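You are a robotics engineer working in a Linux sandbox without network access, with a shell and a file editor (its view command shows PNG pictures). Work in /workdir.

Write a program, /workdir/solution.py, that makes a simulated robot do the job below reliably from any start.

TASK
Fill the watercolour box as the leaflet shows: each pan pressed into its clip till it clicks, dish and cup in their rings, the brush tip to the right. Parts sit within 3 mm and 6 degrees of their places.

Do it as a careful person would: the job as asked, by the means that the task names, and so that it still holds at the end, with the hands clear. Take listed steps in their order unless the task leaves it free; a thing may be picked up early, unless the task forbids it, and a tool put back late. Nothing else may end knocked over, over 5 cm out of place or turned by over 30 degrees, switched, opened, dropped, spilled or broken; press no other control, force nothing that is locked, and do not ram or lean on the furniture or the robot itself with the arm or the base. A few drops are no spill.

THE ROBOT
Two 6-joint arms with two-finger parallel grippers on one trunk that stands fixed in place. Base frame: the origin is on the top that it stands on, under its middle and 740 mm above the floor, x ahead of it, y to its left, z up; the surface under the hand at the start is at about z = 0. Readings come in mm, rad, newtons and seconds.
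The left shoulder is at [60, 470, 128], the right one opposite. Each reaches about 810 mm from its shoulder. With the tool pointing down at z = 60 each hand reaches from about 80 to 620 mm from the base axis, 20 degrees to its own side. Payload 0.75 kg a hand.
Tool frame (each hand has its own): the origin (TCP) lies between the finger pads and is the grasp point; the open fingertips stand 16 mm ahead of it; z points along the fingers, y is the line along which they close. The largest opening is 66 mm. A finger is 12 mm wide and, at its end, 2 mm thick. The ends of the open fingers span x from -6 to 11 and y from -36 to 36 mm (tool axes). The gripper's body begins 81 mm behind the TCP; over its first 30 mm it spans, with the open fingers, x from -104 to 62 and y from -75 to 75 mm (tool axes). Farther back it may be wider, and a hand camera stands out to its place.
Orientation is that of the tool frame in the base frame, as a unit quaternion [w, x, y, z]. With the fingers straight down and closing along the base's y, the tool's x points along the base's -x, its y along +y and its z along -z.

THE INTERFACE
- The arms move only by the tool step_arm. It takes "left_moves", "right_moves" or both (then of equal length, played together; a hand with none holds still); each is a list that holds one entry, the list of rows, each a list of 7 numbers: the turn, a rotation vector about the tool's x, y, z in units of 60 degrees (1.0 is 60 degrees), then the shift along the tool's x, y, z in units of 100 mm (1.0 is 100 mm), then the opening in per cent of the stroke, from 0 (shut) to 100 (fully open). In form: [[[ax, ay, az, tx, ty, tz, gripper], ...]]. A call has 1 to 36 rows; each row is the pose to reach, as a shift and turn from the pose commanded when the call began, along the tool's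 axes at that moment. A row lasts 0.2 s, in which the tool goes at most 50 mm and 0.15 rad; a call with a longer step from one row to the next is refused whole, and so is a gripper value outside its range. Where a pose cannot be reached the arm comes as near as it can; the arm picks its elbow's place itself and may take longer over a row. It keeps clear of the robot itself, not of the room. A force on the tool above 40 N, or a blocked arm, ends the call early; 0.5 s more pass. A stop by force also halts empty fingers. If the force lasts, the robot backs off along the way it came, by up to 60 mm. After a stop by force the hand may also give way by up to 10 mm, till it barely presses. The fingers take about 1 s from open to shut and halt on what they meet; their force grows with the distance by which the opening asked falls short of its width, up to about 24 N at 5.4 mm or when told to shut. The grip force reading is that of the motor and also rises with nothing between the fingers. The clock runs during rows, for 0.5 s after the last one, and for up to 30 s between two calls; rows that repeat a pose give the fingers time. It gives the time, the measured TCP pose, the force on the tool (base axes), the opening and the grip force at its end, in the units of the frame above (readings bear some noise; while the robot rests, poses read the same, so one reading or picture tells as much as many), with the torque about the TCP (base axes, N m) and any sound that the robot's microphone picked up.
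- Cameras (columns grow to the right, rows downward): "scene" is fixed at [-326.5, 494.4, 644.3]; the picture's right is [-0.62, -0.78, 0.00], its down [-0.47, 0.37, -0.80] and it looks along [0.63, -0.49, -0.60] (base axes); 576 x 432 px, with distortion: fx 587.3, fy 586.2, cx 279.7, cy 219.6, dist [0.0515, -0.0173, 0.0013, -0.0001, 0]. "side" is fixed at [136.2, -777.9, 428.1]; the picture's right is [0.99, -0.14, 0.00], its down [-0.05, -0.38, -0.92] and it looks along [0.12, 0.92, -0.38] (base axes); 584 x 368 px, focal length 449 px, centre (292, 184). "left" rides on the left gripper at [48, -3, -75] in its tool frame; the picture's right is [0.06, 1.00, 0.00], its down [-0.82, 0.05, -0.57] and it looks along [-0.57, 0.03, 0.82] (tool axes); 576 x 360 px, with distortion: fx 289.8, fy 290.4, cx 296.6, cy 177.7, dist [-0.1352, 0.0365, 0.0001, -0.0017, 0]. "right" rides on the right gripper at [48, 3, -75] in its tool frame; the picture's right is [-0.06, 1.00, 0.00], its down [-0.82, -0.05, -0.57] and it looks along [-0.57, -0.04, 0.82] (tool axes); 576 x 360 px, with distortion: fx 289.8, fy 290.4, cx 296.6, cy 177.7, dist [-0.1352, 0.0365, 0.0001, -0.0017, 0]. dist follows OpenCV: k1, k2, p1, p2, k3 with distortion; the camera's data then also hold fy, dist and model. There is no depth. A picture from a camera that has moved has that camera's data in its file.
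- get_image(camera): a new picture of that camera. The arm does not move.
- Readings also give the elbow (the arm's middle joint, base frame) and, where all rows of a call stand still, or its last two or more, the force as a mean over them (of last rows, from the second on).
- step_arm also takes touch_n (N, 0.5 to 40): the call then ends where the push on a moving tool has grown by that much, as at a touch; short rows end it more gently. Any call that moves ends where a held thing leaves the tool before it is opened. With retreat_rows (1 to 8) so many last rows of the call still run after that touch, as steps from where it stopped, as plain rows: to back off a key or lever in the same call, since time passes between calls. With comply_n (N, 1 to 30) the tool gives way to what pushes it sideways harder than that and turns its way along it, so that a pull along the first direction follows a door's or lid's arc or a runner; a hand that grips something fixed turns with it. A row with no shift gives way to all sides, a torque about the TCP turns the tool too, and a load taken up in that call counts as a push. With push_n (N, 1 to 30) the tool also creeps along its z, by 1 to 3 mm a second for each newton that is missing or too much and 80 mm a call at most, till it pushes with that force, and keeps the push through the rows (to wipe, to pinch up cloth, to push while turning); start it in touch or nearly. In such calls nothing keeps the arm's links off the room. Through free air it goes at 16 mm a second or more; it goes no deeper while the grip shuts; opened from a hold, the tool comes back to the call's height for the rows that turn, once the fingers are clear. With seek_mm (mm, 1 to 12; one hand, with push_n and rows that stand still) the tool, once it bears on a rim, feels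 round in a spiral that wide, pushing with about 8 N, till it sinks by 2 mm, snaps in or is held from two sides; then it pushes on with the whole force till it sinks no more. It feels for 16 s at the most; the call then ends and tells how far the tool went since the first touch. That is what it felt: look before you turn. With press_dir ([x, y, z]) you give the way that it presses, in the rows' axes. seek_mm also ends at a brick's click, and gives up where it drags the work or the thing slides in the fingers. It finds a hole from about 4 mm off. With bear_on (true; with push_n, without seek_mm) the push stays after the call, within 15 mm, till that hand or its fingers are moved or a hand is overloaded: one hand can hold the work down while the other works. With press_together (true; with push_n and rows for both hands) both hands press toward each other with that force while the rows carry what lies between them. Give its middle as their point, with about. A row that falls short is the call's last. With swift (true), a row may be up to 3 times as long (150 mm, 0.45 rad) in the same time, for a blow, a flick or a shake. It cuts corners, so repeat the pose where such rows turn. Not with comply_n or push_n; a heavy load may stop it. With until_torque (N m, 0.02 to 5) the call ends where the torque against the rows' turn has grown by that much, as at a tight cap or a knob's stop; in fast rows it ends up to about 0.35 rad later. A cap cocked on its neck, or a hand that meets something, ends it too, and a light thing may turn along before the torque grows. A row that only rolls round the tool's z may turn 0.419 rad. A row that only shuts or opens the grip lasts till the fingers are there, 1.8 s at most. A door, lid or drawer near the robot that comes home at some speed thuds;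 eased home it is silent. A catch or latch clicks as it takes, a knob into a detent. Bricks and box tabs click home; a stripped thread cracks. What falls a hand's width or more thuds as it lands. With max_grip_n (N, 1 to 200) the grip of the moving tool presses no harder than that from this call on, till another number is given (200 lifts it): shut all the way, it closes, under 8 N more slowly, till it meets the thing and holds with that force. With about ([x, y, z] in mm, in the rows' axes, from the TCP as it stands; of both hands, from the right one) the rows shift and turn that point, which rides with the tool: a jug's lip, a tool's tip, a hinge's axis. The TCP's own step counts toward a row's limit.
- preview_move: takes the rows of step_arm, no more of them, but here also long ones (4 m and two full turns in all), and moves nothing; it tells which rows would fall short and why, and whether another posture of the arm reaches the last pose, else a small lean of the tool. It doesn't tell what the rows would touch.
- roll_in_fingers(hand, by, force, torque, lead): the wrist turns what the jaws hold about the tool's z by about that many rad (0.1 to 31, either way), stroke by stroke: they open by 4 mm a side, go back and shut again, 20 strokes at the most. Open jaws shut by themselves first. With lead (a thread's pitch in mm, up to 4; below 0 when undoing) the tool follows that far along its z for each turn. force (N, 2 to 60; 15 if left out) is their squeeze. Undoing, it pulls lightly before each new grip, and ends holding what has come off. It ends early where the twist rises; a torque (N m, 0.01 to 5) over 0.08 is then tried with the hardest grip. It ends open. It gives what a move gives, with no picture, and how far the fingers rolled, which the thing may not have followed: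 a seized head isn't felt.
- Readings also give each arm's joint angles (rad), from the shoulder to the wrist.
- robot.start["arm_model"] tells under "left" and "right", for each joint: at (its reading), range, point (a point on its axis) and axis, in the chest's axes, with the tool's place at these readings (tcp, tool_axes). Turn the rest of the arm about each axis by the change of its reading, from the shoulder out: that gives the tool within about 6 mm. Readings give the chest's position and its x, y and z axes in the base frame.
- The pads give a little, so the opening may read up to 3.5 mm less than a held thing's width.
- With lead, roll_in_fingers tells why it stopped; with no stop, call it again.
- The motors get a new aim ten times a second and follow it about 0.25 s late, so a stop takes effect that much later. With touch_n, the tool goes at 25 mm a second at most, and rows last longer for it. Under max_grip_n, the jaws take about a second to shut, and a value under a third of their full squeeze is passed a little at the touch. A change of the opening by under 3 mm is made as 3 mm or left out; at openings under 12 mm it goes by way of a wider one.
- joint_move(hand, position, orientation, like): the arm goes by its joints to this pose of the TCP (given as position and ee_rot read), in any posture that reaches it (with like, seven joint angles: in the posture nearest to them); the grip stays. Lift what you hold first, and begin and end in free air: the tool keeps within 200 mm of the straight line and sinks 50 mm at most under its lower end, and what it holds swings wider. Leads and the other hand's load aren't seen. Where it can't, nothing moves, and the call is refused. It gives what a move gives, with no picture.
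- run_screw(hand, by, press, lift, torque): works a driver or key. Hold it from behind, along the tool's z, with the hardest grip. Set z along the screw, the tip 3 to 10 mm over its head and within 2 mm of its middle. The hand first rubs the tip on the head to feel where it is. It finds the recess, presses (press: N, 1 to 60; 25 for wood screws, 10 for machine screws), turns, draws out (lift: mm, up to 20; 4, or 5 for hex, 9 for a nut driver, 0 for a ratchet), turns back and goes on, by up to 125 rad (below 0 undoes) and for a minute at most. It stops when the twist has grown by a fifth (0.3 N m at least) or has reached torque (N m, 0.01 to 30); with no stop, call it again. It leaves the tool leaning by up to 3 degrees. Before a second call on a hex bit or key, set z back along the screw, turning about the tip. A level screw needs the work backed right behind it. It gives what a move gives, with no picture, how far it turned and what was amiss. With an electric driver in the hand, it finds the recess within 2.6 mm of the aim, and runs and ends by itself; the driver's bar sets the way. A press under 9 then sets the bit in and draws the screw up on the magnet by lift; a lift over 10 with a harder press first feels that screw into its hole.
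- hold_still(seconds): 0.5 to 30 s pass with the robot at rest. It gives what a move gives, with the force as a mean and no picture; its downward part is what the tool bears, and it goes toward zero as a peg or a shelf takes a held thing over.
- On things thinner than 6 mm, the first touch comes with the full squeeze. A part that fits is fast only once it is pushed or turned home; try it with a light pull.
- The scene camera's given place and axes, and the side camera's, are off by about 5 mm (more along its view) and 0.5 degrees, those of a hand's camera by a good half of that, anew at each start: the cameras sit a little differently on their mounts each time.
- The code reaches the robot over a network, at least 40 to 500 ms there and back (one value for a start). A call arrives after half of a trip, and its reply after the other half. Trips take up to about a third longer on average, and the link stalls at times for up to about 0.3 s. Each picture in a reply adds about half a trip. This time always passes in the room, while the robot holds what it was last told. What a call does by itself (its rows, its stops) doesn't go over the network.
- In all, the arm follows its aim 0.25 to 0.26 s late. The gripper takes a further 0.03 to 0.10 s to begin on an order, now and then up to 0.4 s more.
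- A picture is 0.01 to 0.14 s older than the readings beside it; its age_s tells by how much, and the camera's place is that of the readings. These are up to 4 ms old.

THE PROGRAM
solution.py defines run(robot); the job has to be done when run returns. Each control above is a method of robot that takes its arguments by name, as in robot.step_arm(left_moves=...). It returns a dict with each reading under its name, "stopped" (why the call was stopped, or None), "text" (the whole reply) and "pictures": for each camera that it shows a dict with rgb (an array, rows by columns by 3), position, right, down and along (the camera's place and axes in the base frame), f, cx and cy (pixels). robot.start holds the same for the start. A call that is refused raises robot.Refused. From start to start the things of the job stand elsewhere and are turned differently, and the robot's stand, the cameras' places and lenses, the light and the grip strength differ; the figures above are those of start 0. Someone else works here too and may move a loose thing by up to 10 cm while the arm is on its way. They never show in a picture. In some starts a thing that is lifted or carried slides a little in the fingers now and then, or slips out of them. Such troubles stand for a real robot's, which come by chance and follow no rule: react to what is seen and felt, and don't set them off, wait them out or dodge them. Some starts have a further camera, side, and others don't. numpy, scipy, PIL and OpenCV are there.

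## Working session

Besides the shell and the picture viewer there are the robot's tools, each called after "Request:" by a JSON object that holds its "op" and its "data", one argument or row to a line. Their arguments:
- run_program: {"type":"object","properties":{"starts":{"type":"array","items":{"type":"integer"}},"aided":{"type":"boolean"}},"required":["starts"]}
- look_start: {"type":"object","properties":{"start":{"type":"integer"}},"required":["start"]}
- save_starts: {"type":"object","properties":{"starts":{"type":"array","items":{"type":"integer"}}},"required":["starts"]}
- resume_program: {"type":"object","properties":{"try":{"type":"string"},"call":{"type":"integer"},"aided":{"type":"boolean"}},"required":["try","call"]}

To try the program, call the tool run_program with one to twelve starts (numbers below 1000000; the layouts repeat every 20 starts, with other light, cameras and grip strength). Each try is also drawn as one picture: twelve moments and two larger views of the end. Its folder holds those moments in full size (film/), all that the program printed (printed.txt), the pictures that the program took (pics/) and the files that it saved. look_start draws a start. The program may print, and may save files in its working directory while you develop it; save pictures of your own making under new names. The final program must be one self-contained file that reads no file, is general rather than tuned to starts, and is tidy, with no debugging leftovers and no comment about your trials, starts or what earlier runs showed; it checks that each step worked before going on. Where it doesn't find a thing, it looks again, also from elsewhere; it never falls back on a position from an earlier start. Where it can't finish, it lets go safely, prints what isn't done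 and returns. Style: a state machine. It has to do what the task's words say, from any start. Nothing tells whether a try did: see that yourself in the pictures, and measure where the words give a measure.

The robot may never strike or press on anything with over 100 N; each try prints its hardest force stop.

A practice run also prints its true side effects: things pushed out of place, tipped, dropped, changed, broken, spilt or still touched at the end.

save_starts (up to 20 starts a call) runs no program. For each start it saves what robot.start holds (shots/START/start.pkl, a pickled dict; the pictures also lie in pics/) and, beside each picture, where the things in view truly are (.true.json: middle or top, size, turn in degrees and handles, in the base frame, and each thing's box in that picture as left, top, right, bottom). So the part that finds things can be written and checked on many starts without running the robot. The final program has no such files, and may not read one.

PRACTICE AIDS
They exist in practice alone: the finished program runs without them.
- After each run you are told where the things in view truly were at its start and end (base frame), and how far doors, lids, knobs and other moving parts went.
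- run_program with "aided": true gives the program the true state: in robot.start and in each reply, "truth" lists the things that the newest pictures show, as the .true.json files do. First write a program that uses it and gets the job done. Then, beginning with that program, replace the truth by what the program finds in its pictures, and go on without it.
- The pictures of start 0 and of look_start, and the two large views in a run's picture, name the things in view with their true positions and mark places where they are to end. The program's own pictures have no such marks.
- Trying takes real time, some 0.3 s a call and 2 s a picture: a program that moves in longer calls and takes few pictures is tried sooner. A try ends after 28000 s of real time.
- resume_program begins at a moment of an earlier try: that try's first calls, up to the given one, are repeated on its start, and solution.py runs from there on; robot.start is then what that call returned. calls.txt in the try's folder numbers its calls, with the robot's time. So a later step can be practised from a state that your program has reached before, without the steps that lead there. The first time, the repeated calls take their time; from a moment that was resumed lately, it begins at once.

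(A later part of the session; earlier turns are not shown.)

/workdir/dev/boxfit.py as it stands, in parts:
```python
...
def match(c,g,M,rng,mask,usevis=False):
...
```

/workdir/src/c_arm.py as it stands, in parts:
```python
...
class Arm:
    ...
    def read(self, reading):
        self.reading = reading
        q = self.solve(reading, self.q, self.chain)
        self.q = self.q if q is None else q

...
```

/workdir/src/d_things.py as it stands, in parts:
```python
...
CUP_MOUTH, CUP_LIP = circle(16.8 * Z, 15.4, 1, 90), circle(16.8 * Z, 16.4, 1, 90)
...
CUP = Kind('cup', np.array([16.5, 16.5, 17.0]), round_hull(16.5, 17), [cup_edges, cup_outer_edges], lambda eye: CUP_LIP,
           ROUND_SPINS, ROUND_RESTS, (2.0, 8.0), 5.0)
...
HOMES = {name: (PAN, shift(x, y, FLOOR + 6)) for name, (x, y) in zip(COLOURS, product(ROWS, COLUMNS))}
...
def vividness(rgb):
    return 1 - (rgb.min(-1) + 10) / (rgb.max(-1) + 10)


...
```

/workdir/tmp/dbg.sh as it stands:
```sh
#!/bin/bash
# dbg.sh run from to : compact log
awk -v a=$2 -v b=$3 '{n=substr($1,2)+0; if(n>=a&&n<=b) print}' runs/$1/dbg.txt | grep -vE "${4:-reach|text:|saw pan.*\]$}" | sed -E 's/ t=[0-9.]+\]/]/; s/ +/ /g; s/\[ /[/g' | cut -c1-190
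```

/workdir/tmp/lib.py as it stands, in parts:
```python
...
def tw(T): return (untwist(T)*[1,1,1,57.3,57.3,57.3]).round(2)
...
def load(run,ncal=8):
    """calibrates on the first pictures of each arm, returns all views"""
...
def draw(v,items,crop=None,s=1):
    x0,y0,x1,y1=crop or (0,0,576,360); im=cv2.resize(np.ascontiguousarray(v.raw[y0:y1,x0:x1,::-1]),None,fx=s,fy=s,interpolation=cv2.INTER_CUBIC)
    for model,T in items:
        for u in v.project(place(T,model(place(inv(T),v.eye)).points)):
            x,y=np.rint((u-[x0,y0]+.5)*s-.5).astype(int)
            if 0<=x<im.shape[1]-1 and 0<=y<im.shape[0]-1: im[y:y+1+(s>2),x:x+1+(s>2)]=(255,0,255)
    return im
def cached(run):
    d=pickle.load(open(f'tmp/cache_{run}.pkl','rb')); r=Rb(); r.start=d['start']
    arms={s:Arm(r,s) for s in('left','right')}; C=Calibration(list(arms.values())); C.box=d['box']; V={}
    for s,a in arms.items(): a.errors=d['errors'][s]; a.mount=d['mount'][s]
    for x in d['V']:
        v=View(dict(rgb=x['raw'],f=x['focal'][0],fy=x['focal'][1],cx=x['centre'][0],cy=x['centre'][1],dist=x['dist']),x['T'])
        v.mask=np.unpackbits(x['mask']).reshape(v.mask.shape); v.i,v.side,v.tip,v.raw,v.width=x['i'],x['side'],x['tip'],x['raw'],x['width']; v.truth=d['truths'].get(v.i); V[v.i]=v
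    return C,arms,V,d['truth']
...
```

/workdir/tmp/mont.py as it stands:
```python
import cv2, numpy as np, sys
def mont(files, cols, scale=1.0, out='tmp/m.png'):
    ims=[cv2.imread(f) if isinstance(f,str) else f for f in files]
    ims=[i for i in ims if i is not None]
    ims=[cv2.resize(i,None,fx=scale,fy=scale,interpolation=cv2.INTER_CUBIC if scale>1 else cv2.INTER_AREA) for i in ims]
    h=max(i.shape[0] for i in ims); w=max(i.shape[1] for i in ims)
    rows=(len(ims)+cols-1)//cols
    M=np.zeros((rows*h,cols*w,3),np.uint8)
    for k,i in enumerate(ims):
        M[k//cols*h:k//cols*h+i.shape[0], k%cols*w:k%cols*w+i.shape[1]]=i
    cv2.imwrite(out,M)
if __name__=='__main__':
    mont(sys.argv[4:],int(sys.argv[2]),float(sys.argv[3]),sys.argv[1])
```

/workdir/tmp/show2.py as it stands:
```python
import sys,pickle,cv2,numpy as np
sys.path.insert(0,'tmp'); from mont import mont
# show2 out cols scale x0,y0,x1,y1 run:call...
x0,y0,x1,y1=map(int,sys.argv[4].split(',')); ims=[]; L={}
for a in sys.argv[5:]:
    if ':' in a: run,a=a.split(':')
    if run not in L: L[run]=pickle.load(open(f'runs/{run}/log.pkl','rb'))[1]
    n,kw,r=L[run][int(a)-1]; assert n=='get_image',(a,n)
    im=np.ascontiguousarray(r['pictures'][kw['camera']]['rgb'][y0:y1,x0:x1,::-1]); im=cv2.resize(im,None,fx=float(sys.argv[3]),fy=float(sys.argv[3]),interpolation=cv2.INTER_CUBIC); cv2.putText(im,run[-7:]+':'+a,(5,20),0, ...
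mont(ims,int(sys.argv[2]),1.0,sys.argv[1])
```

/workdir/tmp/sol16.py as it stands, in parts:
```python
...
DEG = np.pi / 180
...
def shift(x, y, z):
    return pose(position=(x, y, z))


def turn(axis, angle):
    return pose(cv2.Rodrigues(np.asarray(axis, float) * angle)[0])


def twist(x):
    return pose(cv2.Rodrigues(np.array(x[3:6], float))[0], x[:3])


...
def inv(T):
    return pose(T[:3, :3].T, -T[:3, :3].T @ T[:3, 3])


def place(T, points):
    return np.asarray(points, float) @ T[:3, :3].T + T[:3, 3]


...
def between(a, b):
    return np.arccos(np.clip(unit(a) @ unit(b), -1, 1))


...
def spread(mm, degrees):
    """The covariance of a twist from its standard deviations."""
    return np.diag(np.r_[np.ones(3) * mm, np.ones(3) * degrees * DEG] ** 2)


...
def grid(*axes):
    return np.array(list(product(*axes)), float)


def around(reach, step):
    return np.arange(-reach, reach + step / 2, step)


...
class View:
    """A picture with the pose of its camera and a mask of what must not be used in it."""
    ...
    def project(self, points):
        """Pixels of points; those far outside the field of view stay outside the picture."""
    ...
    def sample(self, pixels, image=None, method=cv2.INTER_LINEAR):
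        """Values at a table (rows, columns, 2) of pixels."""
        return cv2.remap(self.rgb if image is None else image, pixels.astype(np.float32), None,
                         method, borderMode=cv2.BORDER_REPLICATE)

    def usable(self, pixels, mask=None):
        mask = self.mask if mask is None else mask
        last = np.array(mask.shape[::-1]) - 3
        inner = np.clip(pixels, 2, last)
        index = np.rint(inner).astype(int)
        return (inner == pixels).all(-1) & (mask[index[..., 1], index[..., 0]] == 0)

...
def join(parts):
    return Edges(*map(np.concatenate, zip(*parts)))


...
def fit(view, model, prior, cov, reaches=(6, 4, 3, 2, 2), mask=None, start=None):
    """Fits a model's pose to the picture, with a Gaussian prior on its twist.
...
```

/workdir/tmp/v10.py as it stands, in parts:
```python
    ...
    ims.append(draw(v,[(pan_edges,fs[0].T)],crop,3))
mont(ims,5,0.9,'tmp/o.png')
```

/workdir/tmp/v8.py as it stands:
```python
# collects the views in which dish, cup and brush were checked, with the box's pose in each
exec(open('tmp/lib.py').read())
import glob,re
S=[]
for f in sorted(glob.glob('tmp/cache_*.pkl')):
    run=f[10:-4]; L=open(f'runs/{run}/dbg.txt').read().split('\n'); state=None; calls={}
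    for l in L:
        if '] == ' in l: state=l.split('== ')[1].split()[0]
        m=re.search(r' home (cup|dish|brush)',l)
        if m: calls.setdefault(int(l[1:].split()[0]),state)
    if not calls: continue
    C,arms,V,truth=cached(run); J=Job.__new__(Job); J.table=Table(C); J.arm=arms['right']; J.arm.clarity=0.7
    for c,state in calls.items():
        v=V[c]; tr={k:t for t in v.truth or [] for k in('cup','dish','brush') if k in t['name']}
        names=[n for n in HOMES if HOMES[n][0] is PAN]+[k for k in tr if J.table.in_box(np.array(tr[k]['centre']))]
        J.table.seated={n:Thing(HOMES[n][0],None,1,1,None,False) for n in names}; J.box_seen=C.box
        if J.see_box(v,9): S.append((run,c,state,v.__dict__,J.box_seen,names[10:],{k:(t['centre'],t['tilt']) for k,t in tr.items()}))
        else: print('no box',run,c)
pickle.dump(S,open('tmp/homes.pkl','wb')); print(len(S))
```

```bash
cd /workdir; export OMP_NUM_THREADS=1 OPENBLAS_NUM_THREADS=1; sed -i "s#glob.glob('tmp/cache_\*.pkl')#glob.glob('tmp/cache_017*.pkl')#; s#names=\[n for n in HOMES if HOMES\[n\]\[0\] is PAN\]+#names=#; s#names\[10:\]#names#; s#tmp/homes.pkl#tmp/homes17.pkl#; s#calls.setdefault(int(l\[1:\].split()\[0\]),state)#calls.setdefault(int(l[1:].split()[0]),state[:3]+m[1])#; s#if '\] == ' in l:#if '] == ' in l and 'INJ' not in l:#" tmp/v8.py; python3 tmp/v8.py; cat > tmp/v11.py <<'E'
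exec(open('tmp/lib.py').read())
S=pickle.load(open('tmp/homes17.pkl','rb')); ims=[]
for run,c,state,d,box,names,tr in S:
    if 'cup' not in state: continue
    v=View.__new__(View); v.__dict__=d; H=box@HOMES['cup'][1]; u=v.project(H[:3,3]+10*Z).astype(int); x0,y0=max(0,u[0]-62),max(0,u[1]-62)
    im=draw(v,[(CUP.on_white,H)],(x0,y0,x0+124,y0+124),1.6); cv2.putText(im,f"{run[9:]}:{c} {tr['cup'][1]}",(3,14),0,0.5,(255,0,0),1); ims.append(im)
mont(ims,7,1.0,'tmp/o.png')
E
python3 tmp/v11.py
```

```text
107
```

View /workdir/tmp/o.png

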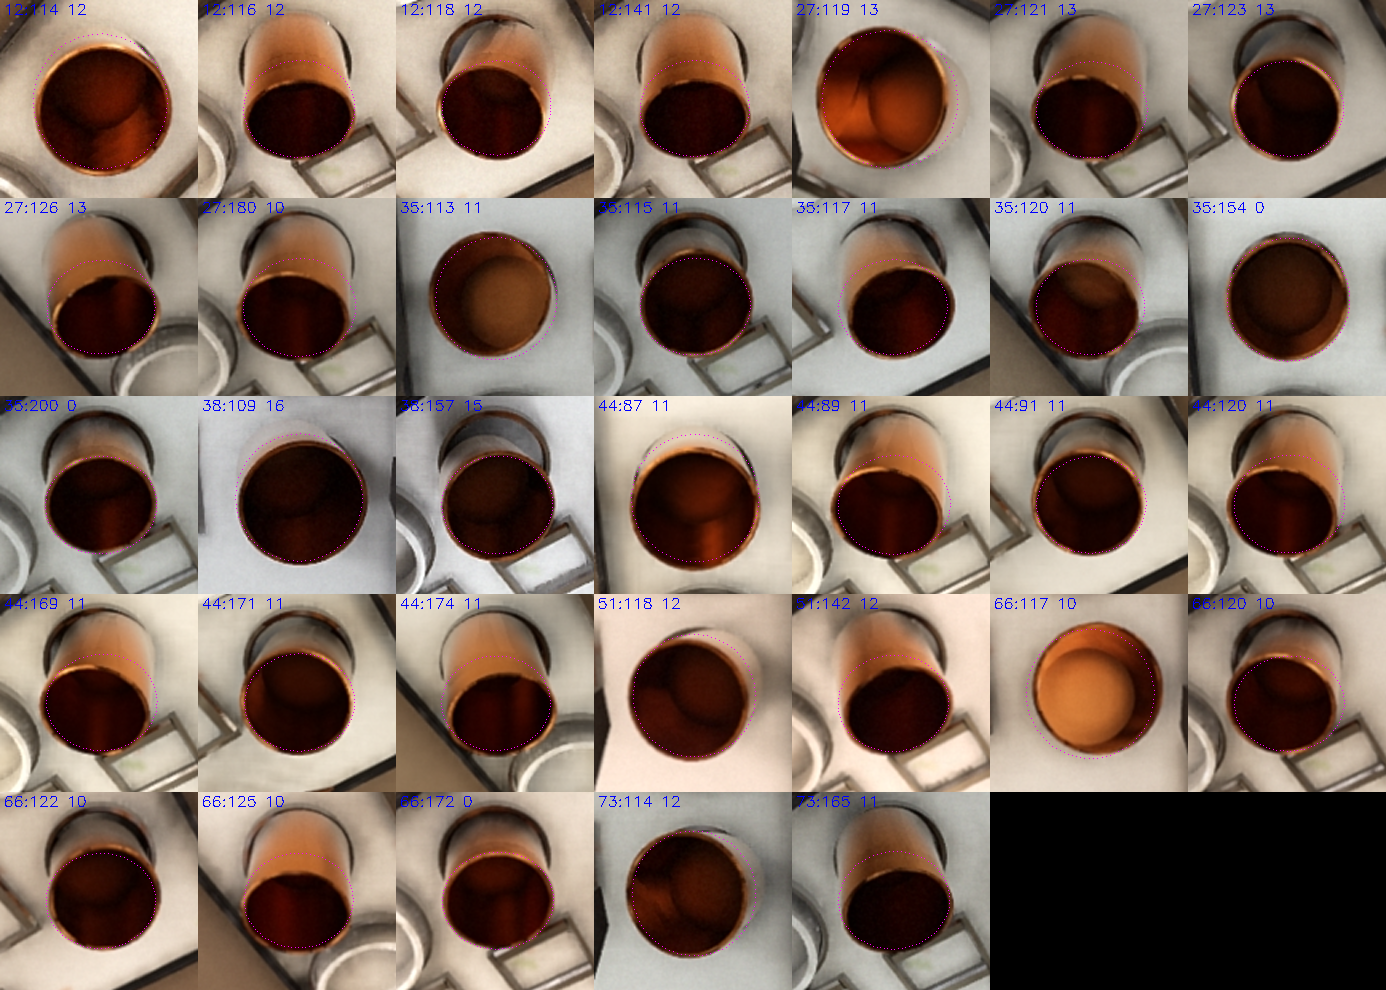

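```bash
cd /workdir; export OMP_NUM_THREADS=1 OPENBLAS_NUM_THREADS=1; cat > tmp/v12.py <<'E'
exec(open('tmp/lib.py').read())
S=pickle.load(open('tmp/homes17.pkl','rb'))+[s for s in pickle.load(open('tmp/homes.pkl','rb')) if s[0]>'015']
name=sys.argv[1]; kind=HOMES[name][0]
def seat(v,H,model):
    starts=[H]+[H@shift(0,0,2.4)@turn(turn(Z,w)[:3,0],np.arctan(3/kind.half[0])) for w in np.arange(0,360,60)*DEG]
    return max((fit(v,model,H,spread(np.array([2,2,1.5]),np.array([7,7,1])),(6,4,3,2,2),start=T) for T in starts),key=merit)
for run,c,state,d,box,names,tr in S:
    if name not in names or (run>'017' and name not in state): continue
    v=View.__new__(View); v.__dict__=d; H=box@HOMES[name][1]; out=''
    for model in ((lambda e:CUP_MOUTH,lambda e:CUP_LIP) if name=='cup' else (dish_edges,)):
        f=seat(v,H,model); x=tw(inv(H)@f.T); top=place(inv(H)@f.T,kind.half*Z)-kind.half*Z
        out+=' | top %4.1f z%4.1f tilt %4.1f  %.2f %3d'%(np.linalg.norm(top),top[2],np.hypot(*x[3:5]),f.score,f.count)
    if f.count>20: print('%-5s%4d'%(run[2:3]+run[9:],c),state[:3],'%2d'%tr[name][1],'view %2.0f'%(between(v.eye-H[:3,3],Z)/DEG),out)
E
python3 tmp/v12.py cup
```

```text
712   114 che 12 view  4  | top  2.4 z 0.4 tilt  8.1  0.87  78 | top  3.3 z 0.3 tilt 13.2  0.82  74
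712   116 che 12 view 27  | top  3.7 z 0.6 tilt 10.7  0.90  81 | top  4.3 z-0.4 tilt 13.4  0.83  75
712   118 che 12 view 28  | top  2.4 z 1.4 tilt 11.5  0.80  72 | top  2.7 z 0.2 tilt 14.1  0.78  70
712   141 ins 12 view 27  | top  3.6 z 0.6 tilt 10.9  0.88  79 | top  4.1 z-0.3 tilt 14.2  0.81  73
727   119 che 13 view  6  | top  3.3 z 1.7 tilt  9.4  0.81  73 | top  2.9 z 1.0 tilt 12.3  0.88  79
727   121 che 13 view 27  | top  3.6 z 0.3 tilt 10.5  0.87  78 | top  3.7 z-0.4 tilt 12.4  0.69  62
727   123 che 13 view 28  | top  2.1 z 1.6 tilt 15.6  0.91  82 | top  1.5 z-0.8 tilt 15.8  0.90  81
727   126 che 13 view 28  | top  3.6 z 0.9 tilt 13.6  0.81  73 | top  4.6 z-0.6 tilt 15.8  0.84  76
727   180 ins 10 view 27  | top  3.8 z 0.5 tilt  7.3  0.84  76 | top  4.0 z-0.1 tilt  9.9  0.73  66
735   113 che 11 view  3  | top  3.3 z 2.3 tilt  1.9  0.69  62 | top  2.6 z 0.9 tilt  7.2  0.97  87
735   115 che 11 view 27  | top  2.9 z 1.9 tilt  7.5  0.81  73 | top  1.5 z 1.0 tilt  6.0  0.83  75
735   117 che 11 view 28  | top  3.2 z 1.1 tilt  5.1  0.87  78 | top  3.3 z 0.6 tilt  9.3  0.88  79
735   120 che 11 view 27  | top  2.2 z 1.2 tilt  6.8  0.78  70 | top  2.4 z 0.3 tilt  7.2  0.81  73
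735   154 che  0 view  5  | top  1.6 z 1.5 tilt  1.4  0.78  70 | top  1.3 z-0.9 tilt  7.4  0.84  76
735   200 ins  0 view 27  | top  1.0 z 0.7 tilt  1.7  0.90  81 | top  0.3 z-0.3 tilt  4.8  0.79  71
738   109 che 16 view  4  | top  3.0 z 2.4 tilt  5.2  0.83  75 | top  2.6 z 1.4 tilt 14.3  0.99  89
738   157 ins 15 view 27  | top  2.1 z 1.7 tilt  8.6  0.74  67 | top  1.2 z 1.2 tilt  7.0  0.80  72
744    87 che 11 view  6  | top  3.6 z 1.3 tilt  6.8  0.78  70 | top  3.6 z 0.3 tilt 12.8  0.79  71
744    89 che 11 view 27  | top  3.9 z 0.7 tilt  9.2  0.78  70 | top  3.8 z 0.2 tilt  9.5  0.79  71
744    91 che 11 view 27  | top  2.7 z 1.8 tilt 14.1  0.90  81 | top  2.1 z 1.0 tilt  7.8  0.91  82
744   120 ins 11 view 27  | top  3.8 z 0.4 tilt  7.2  0.93  84 | top  3.8 z-0.1 tilt  9.6  0.76  68
744   169 ins 11 view 27  | top  3.8 z 0.9 tilt  8.8  0.73  66 | top  3.7 z-0.0 tilt  9.2  0.73  66
744   171 ins 11 view 27  | top  2.4 z 1.9 tilt 13.6  0.89  80 | top  1.8 z 0.9 tilt  8.0  0.97  87
744   174 ins 11 view 28  | top  3.9 z 0.6 tilt  8.4  0.82  74 | top  4.9 z-0.9 tilt 11.8  0.78  70
751   118 che 12 view  6  | top  2.5 z 1.6 tilt  1.9  0.74  67 | top  2.4 z 0.4 tilt 10.4  0.97  87
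751   142 ins 12 view 27  | top  2.6 z 1.5 tilt  9.9  0.80  72 | top  2.8 z 0.4 tilt 12.9  0.87  78
766   117 che 10 view  3  | top  4.8 z 4.1 tilt  5.2  0.82  74 | top  2.9 z 1.1 tilt  5.6  0.99  89
766   120 che 10 view 28  | top  2.9 z 0.5 tilt  7.4  0.89  80 | top  2.6 z 0.4 tilt  8.6  0.80  72
766   122 che 10 view 28  | top  2.6 z 1.2 tilt 11.1  0.71  64 | top  2.0 z 1.0 tilt  5.3  0.94  85
766   125 che 10 view 28  | top  3.7 z 0.7 tilt  7.3  0.76  68 | top  4.6 z-0.7 tilt  9.4  0.82  74
766   172 ins  0 view 27  | top  0.3 z 0.3 tilt  3.0  0.84  76 | top  0.6 z-0.3 tilt  5.4  0.79  71
773   114 che 12 view  6  | top  3.4 z 2.2 tilt  7.4  0.80  72 | top  2.5 z 0.9 tilt 11.0  0.90  81
773   165 ins 11 view 27  | top  3.8 z 0.8 tilt  9.7  0.84  76 | top  4.3 z-0.4 tilt 10.4  0.88  79
51    342 che  0 view  4  | top  4.8 z 1.1 tilt  6.2  0.69  62 | top  4.6 z 0.2 tilt  5.7  0.94  85
51    367 ins  0 view  5  | top  3.4 z 2.1 tilt  3.8  0.83  55 | top  2.2 z-0.0 tilt  3.6  0.91  58
510   328 che  0 view  4  | top  1.1 z-0.4 tilt  2.2  0.84  76 | top  0.9 z 0.5 tilt  1.6  0.91  82
510   350 ins  0 view  4  | top  2.4 z 0.8 tilt  3.5  0.62  39 | top  1.4 z-0.1 tilt  2.0  0.80  51
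513   395 che  0 view  4  | top  3.8 z 2.1 tilt  3.1  0.81  73 | top  3.5 z-0.2 tilt 11.0  0.84  76
513   418 ins  0 view  4  | top  1.3 z-0.0 tilt  1.7  0.69  43 | top  1.3 z 0.1 tilt  2.5  0.91  59
515   477 che  0 view  4  | top  1.5 z 1.2 tilt  1.7  0.82  74 | top  0.3 z 0.3 tilt  0.7  0.97  87
515   499 ins  0 view  5  | top  1.6 z-0.5 tilt  5.0  0.72  43 | top  2.0 z 0.3 tilt  3.1  0.77  47
515   662 ins  0 view  4  | top  1.8 z-0.6 tilt  6.0  0.71  50 | top  1.7 z 0.2 tilt  4.3  0.75  51
517   357 che  0 view  4  | top  1.3 z 1.0 tilt  2.7  0.76  68 | top  0.5 z 0.4 tilt  2.0  0.84  76
517   380 ins  0 view  5  | top  2.5 z 2.3 tilt  4.1  0.67  41 | top  3.0 z-1.9 tilt 21.2  0.74  45
518   367 che  0 view  3  | top  1.4 z 0.8 tilt  3.2  0.72  65 | top  0.5 z 0.5 tilt  2.3  0.88  79
518   389 ins  0 view  4  | top  1.2 z-0.3 tilt  3.6  0.68  44 | top  1.8 z 0.5 tilt  7.3  0.71  47
52    313 che  0 view  3  | top  4.7 z-1.1 tilt 19.7  0.53  48 | top  6.3 z 0.9 tilt  8.5  0.96  86
53    341 che  0 view  4  | top  1.8 z 1.7 tilt  0.0  0.73  66 | top  0.7 z 0.5 tilt  5.8  1.00  90
53    363 ins  0 view  5  | top  3.4 z 1.5 tilt  5.0  0.81  50 | top  2.3 z 0.3 tilt  2.8  0.87  52
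55    312 che  0 view  5  | top  1.2 z-0.4 tilt  4.2  0.78  70 | top  0.8 z-0.2 tilt  3.5  0.88  79
55    334 ins  0 view  4  | top  2.4 z-0.6 tilt  8.6  0.74  49 | top  1.7 z 0.1 tilt  5.0  0.82  54
57    339 che  0 view  6  | top  1.6 z 1.4 tilt  2.7  0.73  66 | top  0.8 z 0.3 tilt  3.0  0.91  82
57    364 ins  0 view  4  | top  2.9 z 1.4 tilt  3.9  0.67  47 | top  1.7 z 0.4 tilt  2.6  0.79  52
59    336 che  0 view  5  | top  1.7 z 1.7 tilt  2.4  0.81  73 | top  1.6 z 0.4 tilt  9.0  1.00  90
59    358 ins  0 view  5  | top  3.5 z 1.7 tilt  4.2  0.72  49 | top  2.5 z 0.1 tilt  4.4  0.94  62
611   474 che  0 view  5  | top  2.3 z 1.7 tilt  2.9  0.83  75 | top  2.1 z-0.8 tilt  8.7  0.87  78
611   642 ins  0 view  5  | top  2.1 z-0.2 tilt  7.4  0.66  43 | top  1.5 z 0.5 tilt  8.6  0.75  48
611   831 ins  0 view  5  | top  1.9 z-0.2 tilt  5.6  0.58  38 | top  2.0 z-0.1 tilt  4.2  0.77  49
612   453 che 12 view  3  | top  3.6 z 2.6 tilt  4.9  0.77  69 | top  2.3 z 1.1 tilt  6.7  1.00  90
612   490 ins 12 view  4  | top  1.9 z 0.6 tilt  3.4  0.67  43 | top  2.8 z 0.5 tilt  6.1  0.90  55
612   492 ins 12 view  7  | top  2.5 z 1.2 tilt  1.4  0.88  65 | top  2.7 z-0.1 tilt  8.2  0.95  69
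612   494 ins 12 view 17  | top  2.8 z 1.4 tilt  4.8  0.70  62 | top  2.8 z-0.1 tilt  9.6  0.83  72
616   424 che  0 view  3  | top  3.0 z 3.0 tilt  1.5  0.83  75 | top  0.3 z-0.3 tilt  1.2  0.91  82
616   446 ins  0 view  5  | top  1.3 z-0.5 tilt  3.6  0.72  44 | top  1.3 z 0.5 tilt  1.5  0.87  54
619   616 che  0 view  4  | top  1.8 z 1.8 tilt  0.9  0.76  68 | top  0.9 z 0.8 tilt  2.3  0.78  70
619   656 ins  0 view  4  | top  0.7 z-0.0 tilt  2.2  0.67  44 | top  2.0 z 0.4 tilt  2.4  0.88  60
619   797 ins  0 view 41  | top  1.0 z 0.1 tilt  4.2  0.94  85 | top  1.7 z-0.4 tilt  1.6  0.84  76
628   538 che  0 view  4  | top  1.5 z 1.4 tilt  3.7  0.78  70 | top  1.3 z-0.6 tilt 10.2  0.87  78
628   559 ins  0 view  3  | top  2.4 z 0.9 tilt  4.3  0.72  49 | top  3.4 z 0.5 tilt  4.5  0.81  52
```

```bash
cd /workdir; export OMP_NUM_THREADS=1 OPENBLAS_NUM_THREADS=1; python3 tmp/v12.py dish | awk '{$1=$1};1' | paste - - | column -t -s$'\t' | head -60; tmp/dbg.sh 017_start44 92 175 "text:|reach|plan_grip|approach" | cut -c1-170 | head -60
```

```text
[94] saw brush [123.88 -243.14 22.63 -0. 0. 90.04] 0.98 None
[94] == choose brush
[94] plan right [123.88 -243.14 22.63 -0. 0. 90.04] pick [0. -0.17 -0.98] hold [0.72 0. -4.07 0. 170.01 0. ] 25.0 [-55.5 19. 27. 0. 0. 90.01] True
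[96] saw brush [123.45 -242.9 22.98 -0. 0. 90.02] 0.95 None
[96] tri [123.34 -243.05 23.39 -0. 0. 90.09]
[96] hover [0.04 0.53 -0.76 0.01 -0. -0.05]
[96] == grip brush
[99] grip 8.8 [1.07 1.14 3.55]
[100] == carry brush
[102] held [0.37 0.01 -0.55 -0.07 -1.48 0.34] 0.69 83
[102] box [-0.94 -0.55 0.49 -0.03 0.08 0.11] 0.86 187
[102] == insert brush
[102] == INJECTED MISS [-6.41 0. ]
[104] == release brush
[106] == check brush
[109] box [0.18 0.01 0.14 -0.09 0.05 -0.1 ] 0.89 226
[109] home brush [0.39 -1.64 1.11 0.01 -0.48 1.34] 0.15 23
[111] box [0.23 0.23 0.3 0.1 0.01 0.16] 0.92 472
[111] home brush [0.9 -1.91 0.21 -0. 0.05 1.49] 0.29 49
[113] box [-0.17 -0.35 -0.35 0.16 0.11 0.02] 0.93 403
[113] home brush [-0.14 0.2 2.39 0.01 -1.98 0.08] 0.42 68
[116] box [0.2 0.41 -0.15 -0.26 -0.11 0.09] 0.93 375
[116] home brush [-1.22 -1.96 0.88 0. -0.02 -0.03] 0.41 73
[116] == choose brush
[116] == inspect brush
[118] box [0.37 0.96 0.09 -0.02 -0.01 -0.03] 0.91 414
[118] home dish [0.19 0.63 -0.1 0.41 0.12 0. ] 0.79 140
[120] box [0.79 0.27 0.11 -0.02 0.01 -0.08] 0.95 568
[120] home cup [1.88 -0.23 0.46 0.09 0.31 0. ] 0.54 49
[122] box [0.01 0.28 0.41 0.07 -0.03 0.12] 0.93 493
[122] home brush [1.37 -1.31 0.27 0. 0.06 0.42] 0.38 63
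[124] box [-0.07 -0.06 -0.34 0.17 0.07 0.01] 0.92 383
[124] home brush [1.08 0.39 2.38 -0. -1.59 0.07] 0.48 78
[127] box [0.11 0.31 0.23 -0.18 -0.05 0.09] 0.93 370
[127] home brush [0.53 -2.01 0.44 -0. -0.07 0.03] 0.37 66
[127] == choose brush
[127] == survey brush
[135] saw brush [620.42 -377.93 10.91 0. -0. 89.9 ] 0.9 None
[135] == choose brush
[135] == examine brush
[138] == choose brush
[138] plan right [620.42 -377.93 10.91 0. -0. 89.9 ] pick [0. 0.47 -0.88] hold [1.25 0. -2.34 174.67 -0. 43.55] 25.0 [-55.5 19. 27. 0. 0. 90.01] True
[141] == choose brush
[141] == survey brush
[150] saw brush [621.17 -378.16 10.85 -0. 0. 90.47] 0.92 None
[150] == choose brush
[150] == examine brush
[153] == choose brush
[153] plan right [621.17 -378.16 10.85 -0. 0. 90.47] pick [-0. 0.47 -0.88] hold [1.25 0. -2.34 174.67 -0. 43.55] 25.0 [-55.5 19. 27. 0. 0. 90.01] True
[156] == choose brush
[156] == survey brush
[165] saw brush [626.66 -380.63 4.92 0. -0. 90.06] 0.88 None
[165] == choose brush
[165] == inspect brush
[167] box [0.24 1.02 0.16 -0. -0. -0.01] 0.92 421
[167] home dish [0.22 0.53 -0.1 0.08 -0.13 0. ] 0.77 137
[169] box [0.53 0.28 0.19 -0.02 0.02 -0.08] 0.96 573
[169] home cup [1.97 -0.19 0.36 0.05 0.34 0. ] 0.53 48
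[171] box [0.33 0.43 -0.13 0.26 0.53 0.02] 0.81 400
[171] home cup [0.64 1.05 0.82 -0.07 1.3 -0.02] 0.76 68bash: column: command not found
```

```bash
cd /workdir; export OMP_NUM_THREADS=1 OPENBLAS_NUM_THREADS=1; python3 tmp/v12.py dish | awk '{$1=$1};1' | paste - - ; python3 tmp/show2.py tmp/o.png 2 1.2 0,0,576,360 017_start44:111 135 138 141
```

```text
712 73 che 8 view 4 | top 5.0 z 3.7 tilt 8.2 0.87 139	712 76 che 8 view 26 | top 4.0 z 2.8 tilt 8.2 0.98 174
712 78 che 8 view 27 | top 4.2 z 0.2 tilt 6.0 0.57 102	712 97 che 0 view 6 | top 1.3 z 1.2 tilt 5.8 0.94 168
712 139 ins 0 view 26 | top 0.5 z 0.3 tilt 0.7 0.81 144	727 74 che 9 view 5 | top 0.7 z-0.5 tilt 2.9 0.32 51
727 77 che 9 view 26 | top 4.8 z 2.9 tilt 8.7 0.98 175	727 79 che 9 view 26 | top 3.2 z-1.8 tilt 19.2 0.42 75
727 100 che 0 view 7 | top 1.1 z 0.4 tilt 3.8 0.86 137	727 178 ins 0 view 26 | top 0.3 z 0.3 tilt 1.1 0.80 143
735 72 che 9 view 6 | top 5.1 z 3.7 tilt 8.3 0.97 173	735 74 che 9 view 25 | top 4.5 z 3.0 tilt 8.4 0.95 169
735 76 che 9 view 26 | top 2.1 z-0.4 tilt 16.9 0.48 86	735 97 che 0 view 4 | top 0.9 z 0.8 tilt 0.9 1.00 160
735 198 ins 0 view 25 | top 0.5 z-0.0 tilt 0.5 0.83 148	738 70 che 7 view 3 | top 2.5 z 2.0 tilt 14.8 0.73 117
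738 72 che 7 view 25 | top 3.6 z 2.9 tilt 7.8 1.00 178	738 74 che 7 view 26 | top 3.2 z 2.8 tilt 7.1 0.90 161
738 94 che 1 view 7 | top 1.9 z 1.6 tilt 4.4 0.93 165	738 155 ins 0 view 25 | top 0.3 z 0.0 tilt 1.0 0.90 160
744 71 che 0 view 4 | top 1.3 z 1.2 tilt 1.1 1.00 160	744 118 ins 0 view 26 | top 0.6 z-0.2 tilt 0.7 0.80 142
744 167 ins 0 view 27 | top 0.6 z-0.2 tilt 0.4 0.78 138	751 76 che 9 view 8 | top 5.2 z 3.9 tilt 7.8 0.96 170
751 78 che 9 view 26 | top 3.4 z 2.5 tilt 9.6 0.28 50	751 80 che 9 view 26 | top 4.1 z 1.5 tilt 6.2 0.54 96
751 100 che 0 view 8 | top 1.5 z 1.2 tilt 4.1 0.95 169	751 140 ins 0 view 26 | top 0.5 z-0.4 tilt 1.3 0.85 151
766 79 che 8 view 7 | top 5.0 z 4.2 tilt 7.1 0.98 174	766 81 che 8 view 26 | top 3.5 z 2.7 tilt 7.3 0.94 167
766 83 che 8 view 26 | top 3.9 z 3.0 tilt 7.9 0.94 168	766 102 che 0 view 5 | top 1.1 z 1.1 tilt 6.8 0.91 162
766 170 ins 0 view 26 | top 0.4 z-0.1 tilt 0.4 0.80 142	773 74 che 8 view 5 | top 5.5 z 4.4 tilt 10.1 0.96 170
773 76 che 8 view 26 | top 4.2 z 2.9 tilt 7.9 0.93 166	773 78 che 8 view 26 | top 4.5 z 3.0 tilt 7.8 0.93 166
773 98 che 0 view 5 | top 1.3 z 1.1 tilt 5.0 0.98 174	773 163 ins 0 view 26 | top 0.6 z 0.3 tilt 0.2 0.87 155
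51 321 che 0 view 6 | top 4.3 z 1.6 tilt 15.3 0.40 71	51 342 che 0 view 25 | top 4.5 z-0.1 tilt 1.0 0.88 156
51 367 ins 0 view 20 | top 0.8 z-0.1 tilt 1.7 0.92 164	510 308 che 0 view 5 | top 2.9 z 1.7 tilt 1.4 1.00 160
510 328 che 0 view 26 | top 0.6 z 0.1 tilt 0.7 0.81 144	510 350 ins 0 view 19 | top 3.5 z-1.3 tilt 1.1 0.91 162
513 377 che 0 view 5 | top 1.6 z-0.3 tilt 6.9 0.96 171	513 395 che 0 view 25 | top 1.8 z-0.8 tilt 1.5 0.83 147
513 418 ins 0 view 20 | top 1.1 z-0.6 tilt 1.7 0.86 153	515 297 che 0 view 4 | top 0.7 z 0.6 tilt 8.3 0.82 146
515 477 che 0 view 25 | top 0.6 z-0.4 tilt 1.1 0.84 81	515 499 ins 0 view 20 | top 0.9 z-0.9 tilt 2.4 0.81 144
515 662 ins 0 view 20 | top 1.2 z-1.2 tilt 2.6 0.82 146	517 329 che 0 view 6 | top 7.8 z 6.6 tilt 16.8 0.41 73
517 357 che 0 view 26 | top 1.2 z 0.7 tilt 0.7 0.75 134	517 380 ins 0 view 20 | top 1.3 z-1.1 tilt 2.5 0.83 145
518 349 che 0 view 4 | top 2.1 z-0.1 tilt 13.5 0.55 98	518 367 che 0 view 25 | top 1.0 z-0.4 tilt 1.3 0.81 144
518 389 ins 0 view 20 | top 1.2 z-1.0 tilt 3.2 0.92 163	52 294 che 0 view 4 | top 2.0 z 1.1 tilt 3.4 0.21 33
52 313 che 0 view 25 | top 1.3 z 0.1 tilt 6.3 0.34 29	52 335 ins 0 view 22 | top 1.8 z-0.2 tilt 9.3 0.29 51
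53 304 che 0 view 5 | top 1.2 z 1.0 tilt 1.7 1.00 160	53 341 che 0 view 25 | top 0.8 z-0.0 tilt 1.2 0.88 156
53 363 ins 0 view 20 | top 0.6 z-0.3 tilt 2.2 0.90 161	55 293 che 0 view 2 | top 3.3 z-0.3 tilt 2.1 0.99 159
55 312 che 0 view 25 | top 1.6 z-0.9 tilt 2.3 0.78 78	55 334 ins 0 view 19 | top 0.9 z-0.7 tilt 2.2 0.90 160
57 317 che 0 view 6 | top 1.6 z 1.5 tilt 6.5 0.92 163	57 339 che 0 view 26 | top 2.0 z-0.3 tilt 4.5 0.70 59
57 364 ins 0 view 20 | top 0.9 z-0.8 tilt 2.8 0.91 162	59 313 che 0 view 6 | top 2.0 z 1.8 tilt 5.6 0.96 170
59 336 che 0 view 26 | top 0.7 z-0.6 tilt 2.0 0.80 136	59 358 ins 0 view 21 | top 0.9 z-0.7 tilt 2.7 0.94 168
611 386 che 0 view 4 | top 0.5 z-0.2 tilt 1.3 0.98 157	611 474 che 0 view 26 | top 0.5 z 0.0 tilt 0.6 0.80 143
611 642 ins 0 view 20 | top 0.9 z-0.5 tilt 8.7 0.99 158	611 831 ins 0 view 20 | top 1.0 z-0.6 tilt 9.4 0.96 154
612 430 che 0 view 4 | top 0.9 z 0.9 tilt 1.4 1.00 160	612 453 che 0 view 25 | top 1.5 z-1.0 tilt 4.7 0.79 74
612 490 ins 0 view 20 | top 0.9 z-0.8 tilt 2.6 0.88 150	612 492 ins 0 view 13 | top 2.1 z-2.0 tilt 6.7 0.98 99
612 494 ins 0 view 29 | top 0.5 z 0.2 tilt 0.9 0.80 143	616 403 che 0 view 6 | top 0.7 z 0.5 tilt 7.3 0.82 146
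616 424 che 0 view 24 | top 0.9 z 0.8 tilt 4.8 0.78 58	616 446 ins 0 view 20 | top 1.1 z-1.1 tilt 2.7 0.79 141
619 586 che 0 view 5 | top 2.3 z 2.2 tilt 6.2 0.96 171	619 616 che 0 view 25 | top 1.0 z-0.2 tilt 0.9 0.86 153
619 656 ins 0 view 20 | top 1.2 z-0.9 tilt 2.5 0.93 165	619 797 ins 0 view 44 | top 1.2 z 0.3 tilt 1.1 0.72 129
628 482 che 0 view 4 | top 2.7 z 0.8 tilt 14.4 0.75 133	628 538 che 0 view 25 | top 0.7 z-0.3 tilt 1.1 0.81 144
628 559 ins 0 view 20 | top 4.8 z-0.6 tilt 2.4 0.89 158	
```

View /workdir/tmp/o.png

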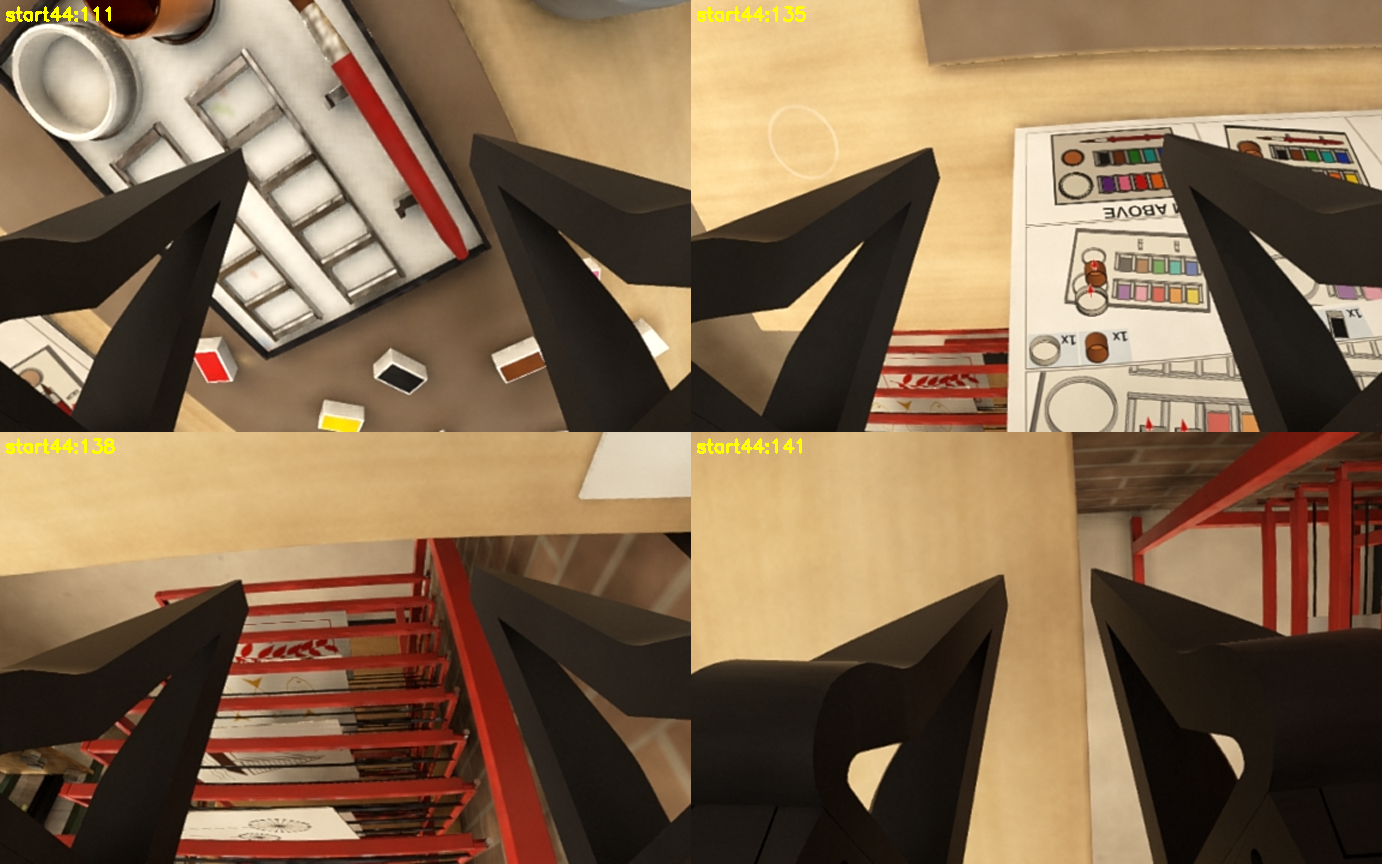

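```bash
cd /workdir; export OMP_NUM_THREADS=1 OPENBLAS_NUM_THREADS=1; cat > tmp/v13.py <<'E'
exec(open('tmp/lib.py').read())
import glob,re
def fer(view,T):
    pixels = view.project(place(T, grid(np.r_[around(9,3)-41, around(9,3)-15], around(2,2), [0])).reshape(2,-1,3))
    v=np.median(vividness(view.sample(pixels)),axis=1)
    return view.usable(pixels).mean(1),v
for f in sorted(glob.glob('tmp/cache_01[567]*.pkl')):
    run=f[10:-4]; C,arms,V,truth=cached(run); out=[]
    for l in open(f'runs/{run}/dbg.txt'):
        m=re.match(r'\[(\d+) .* saw brush \[(.*)\] (\S+)',l)
        if m and int(m[1])>60:
            T=twist(np.array(m[2].split(),float)/[1,1,1,57.3,57.3,57.3]); u,v=fer(V[int(m[1])],T)
            out.append('%s:%s%.2f/%.2f'%(m[1],'' if u.min()>0.5 else '(hid)',*v))
    print(run[2:3]+run[9:],' '.join(out))
E
python3 tmp/v13.py
```

```text
51 258:0.38/0.26 344:0.19/0.79 346:0.23/0.78
510 330:0.01/0.64 332:0.02/0.72
513 76:(hid)0.35/0.39 397:0.05/0.68 399:0.04/0.69
515 305:(hid)0.37/0.37 305:(hid)0.37/0.37 319:0.16/0.74 321:0.11/0.70 337:(hid)0.37/0.37 337:(hid)0.37/0.37 347:0.25/0.68 351:0.08/0.76 353:0.14/0.71 370:(hid)0.37/0.37 370:(hid)0.37/0.37 384:0.18/0.79 386:0.12/0.71 402:(hid)0.37/0.36 402:(hid)0.36/0.36 416:0.30/0.78 418:0.12/0.71 434:(hid)0.37/0.37 444:0.17/0.64 448:0.07/0.76 450:0.11/0.72 479:0.09/0.62 481:0.10/0.69
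517 339:(hid)0.42/0.41 339:(hid)0.42/0.41 359:0.23/0.75 361:(hid)0.22/0.80
518 369:0.20/0.79 371:0.21/0.76
52 315:0.22/0.80 317:0.26/0.77
53 314:(hid)0.35/0.34 314:(hid)0.35/0.34 314:(hid)0.35/0.34 324:(hid)0.34/0.34 324:(hid)0.34/0.34 324:(hid)0.35/0.34 343:0.16/0.78 345:0.20/0.76
55 314:0.09/0.68 316:0.09/0.72
57 341:0.20/0.80 343:0.22/0.80 345:0.29/0.78
58 
59 338:0.12/0.80 340:0.13/0.78
611 399:(hid)0.57/0.61 456:0.04/0.70 458:0.04/0.68 476:0.04/0.73 478:0.06/0.72 490:0.14/0.69 492:0.06/0.76 502:0.10/0.71 529:(hid)0.29/0.29 539:0.11/0.72 566:(hid)0.29/0.28 576:0.14/0.68 603:(hid)0.29/0.28 613:0.12/0.69 640:(hid)0.28/0.28 644:0.06/0.78 654:0.13/0.70 681:(hid)0.29/0.28 691:0.08/0.70 718:(hid)0.29/0.28 728:0.10/0.72 755:(hid)0.30/0.27 765:0.09/0.70 792:(hid)0.29/0.28 802:0.10/0.68 829:(hid)0.28/0.28
612 89:(hid)0.35/0.40 247:(hid)0.52/0.51 433:0.34/0.80 437:0.36/0.82 455:0.16/0.72 457:(hid)0.11/0.78 468:0.14/0.74 470:0.21/0.72 472:0.25/0.74
616 175:(hid)0.28/0.56 426:0.24/0.78 428:0.25/0.79
619 618:0.08/0.62 620:0.05/0.70 632:0.13/0.70 634:0.20/0.69 636:0.13/0.76
628 498:(hid)0.69/0.71 506:(hid)0.45/0.45 521:0.17/0.76 523:0.11/0.76 540:0.21/0.76 542:0.27/0.78
712 99:0.33/0.79 121:0.15/0.74 123:(hid)0.05/0.78
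727 128:0.08/0.67 130:0.09/0.65 132:0.16/0.68 150:0.14/0.76 153:0.16/0.68 155:(hid)0.10/0.78 158:0.15/0.72
735 120:(hid)0.33/0.70 137:0.04/0.72 139:0.01/0.73 156:0.06/0.77 158:0.07/0.76 175:0.10/0.73 178:0.06/0.75 180:0.09/0.74
738 96:(hid)0.30/0.38 112:0.10/0.76 114:0.10/0.74 131:0.11/0.72 134:0.10/0.75 136:0.10/0.76
744 94:0.20/0.74 96:0.22/0.77 135:(hid)0.67/0.69 150:0.71/0.72 165:(hid)0.71/0.70
751 102:(hid)0.41/0.53 121:0.31/0.83 123:0.40/0.82
766 127:0.15/0.75 129:0.18/0.76 146:0.25/0.80 149:0.22/0.75 151:0.18/0.78 153:0.15/0.79
773 100:(hid)0.28/0.76 117:0.05/0.70 119:0.06/0.73 136:0.11/0.76 139:0.08/0.75 141:0.04/0.78 143:0.03/0.77
```

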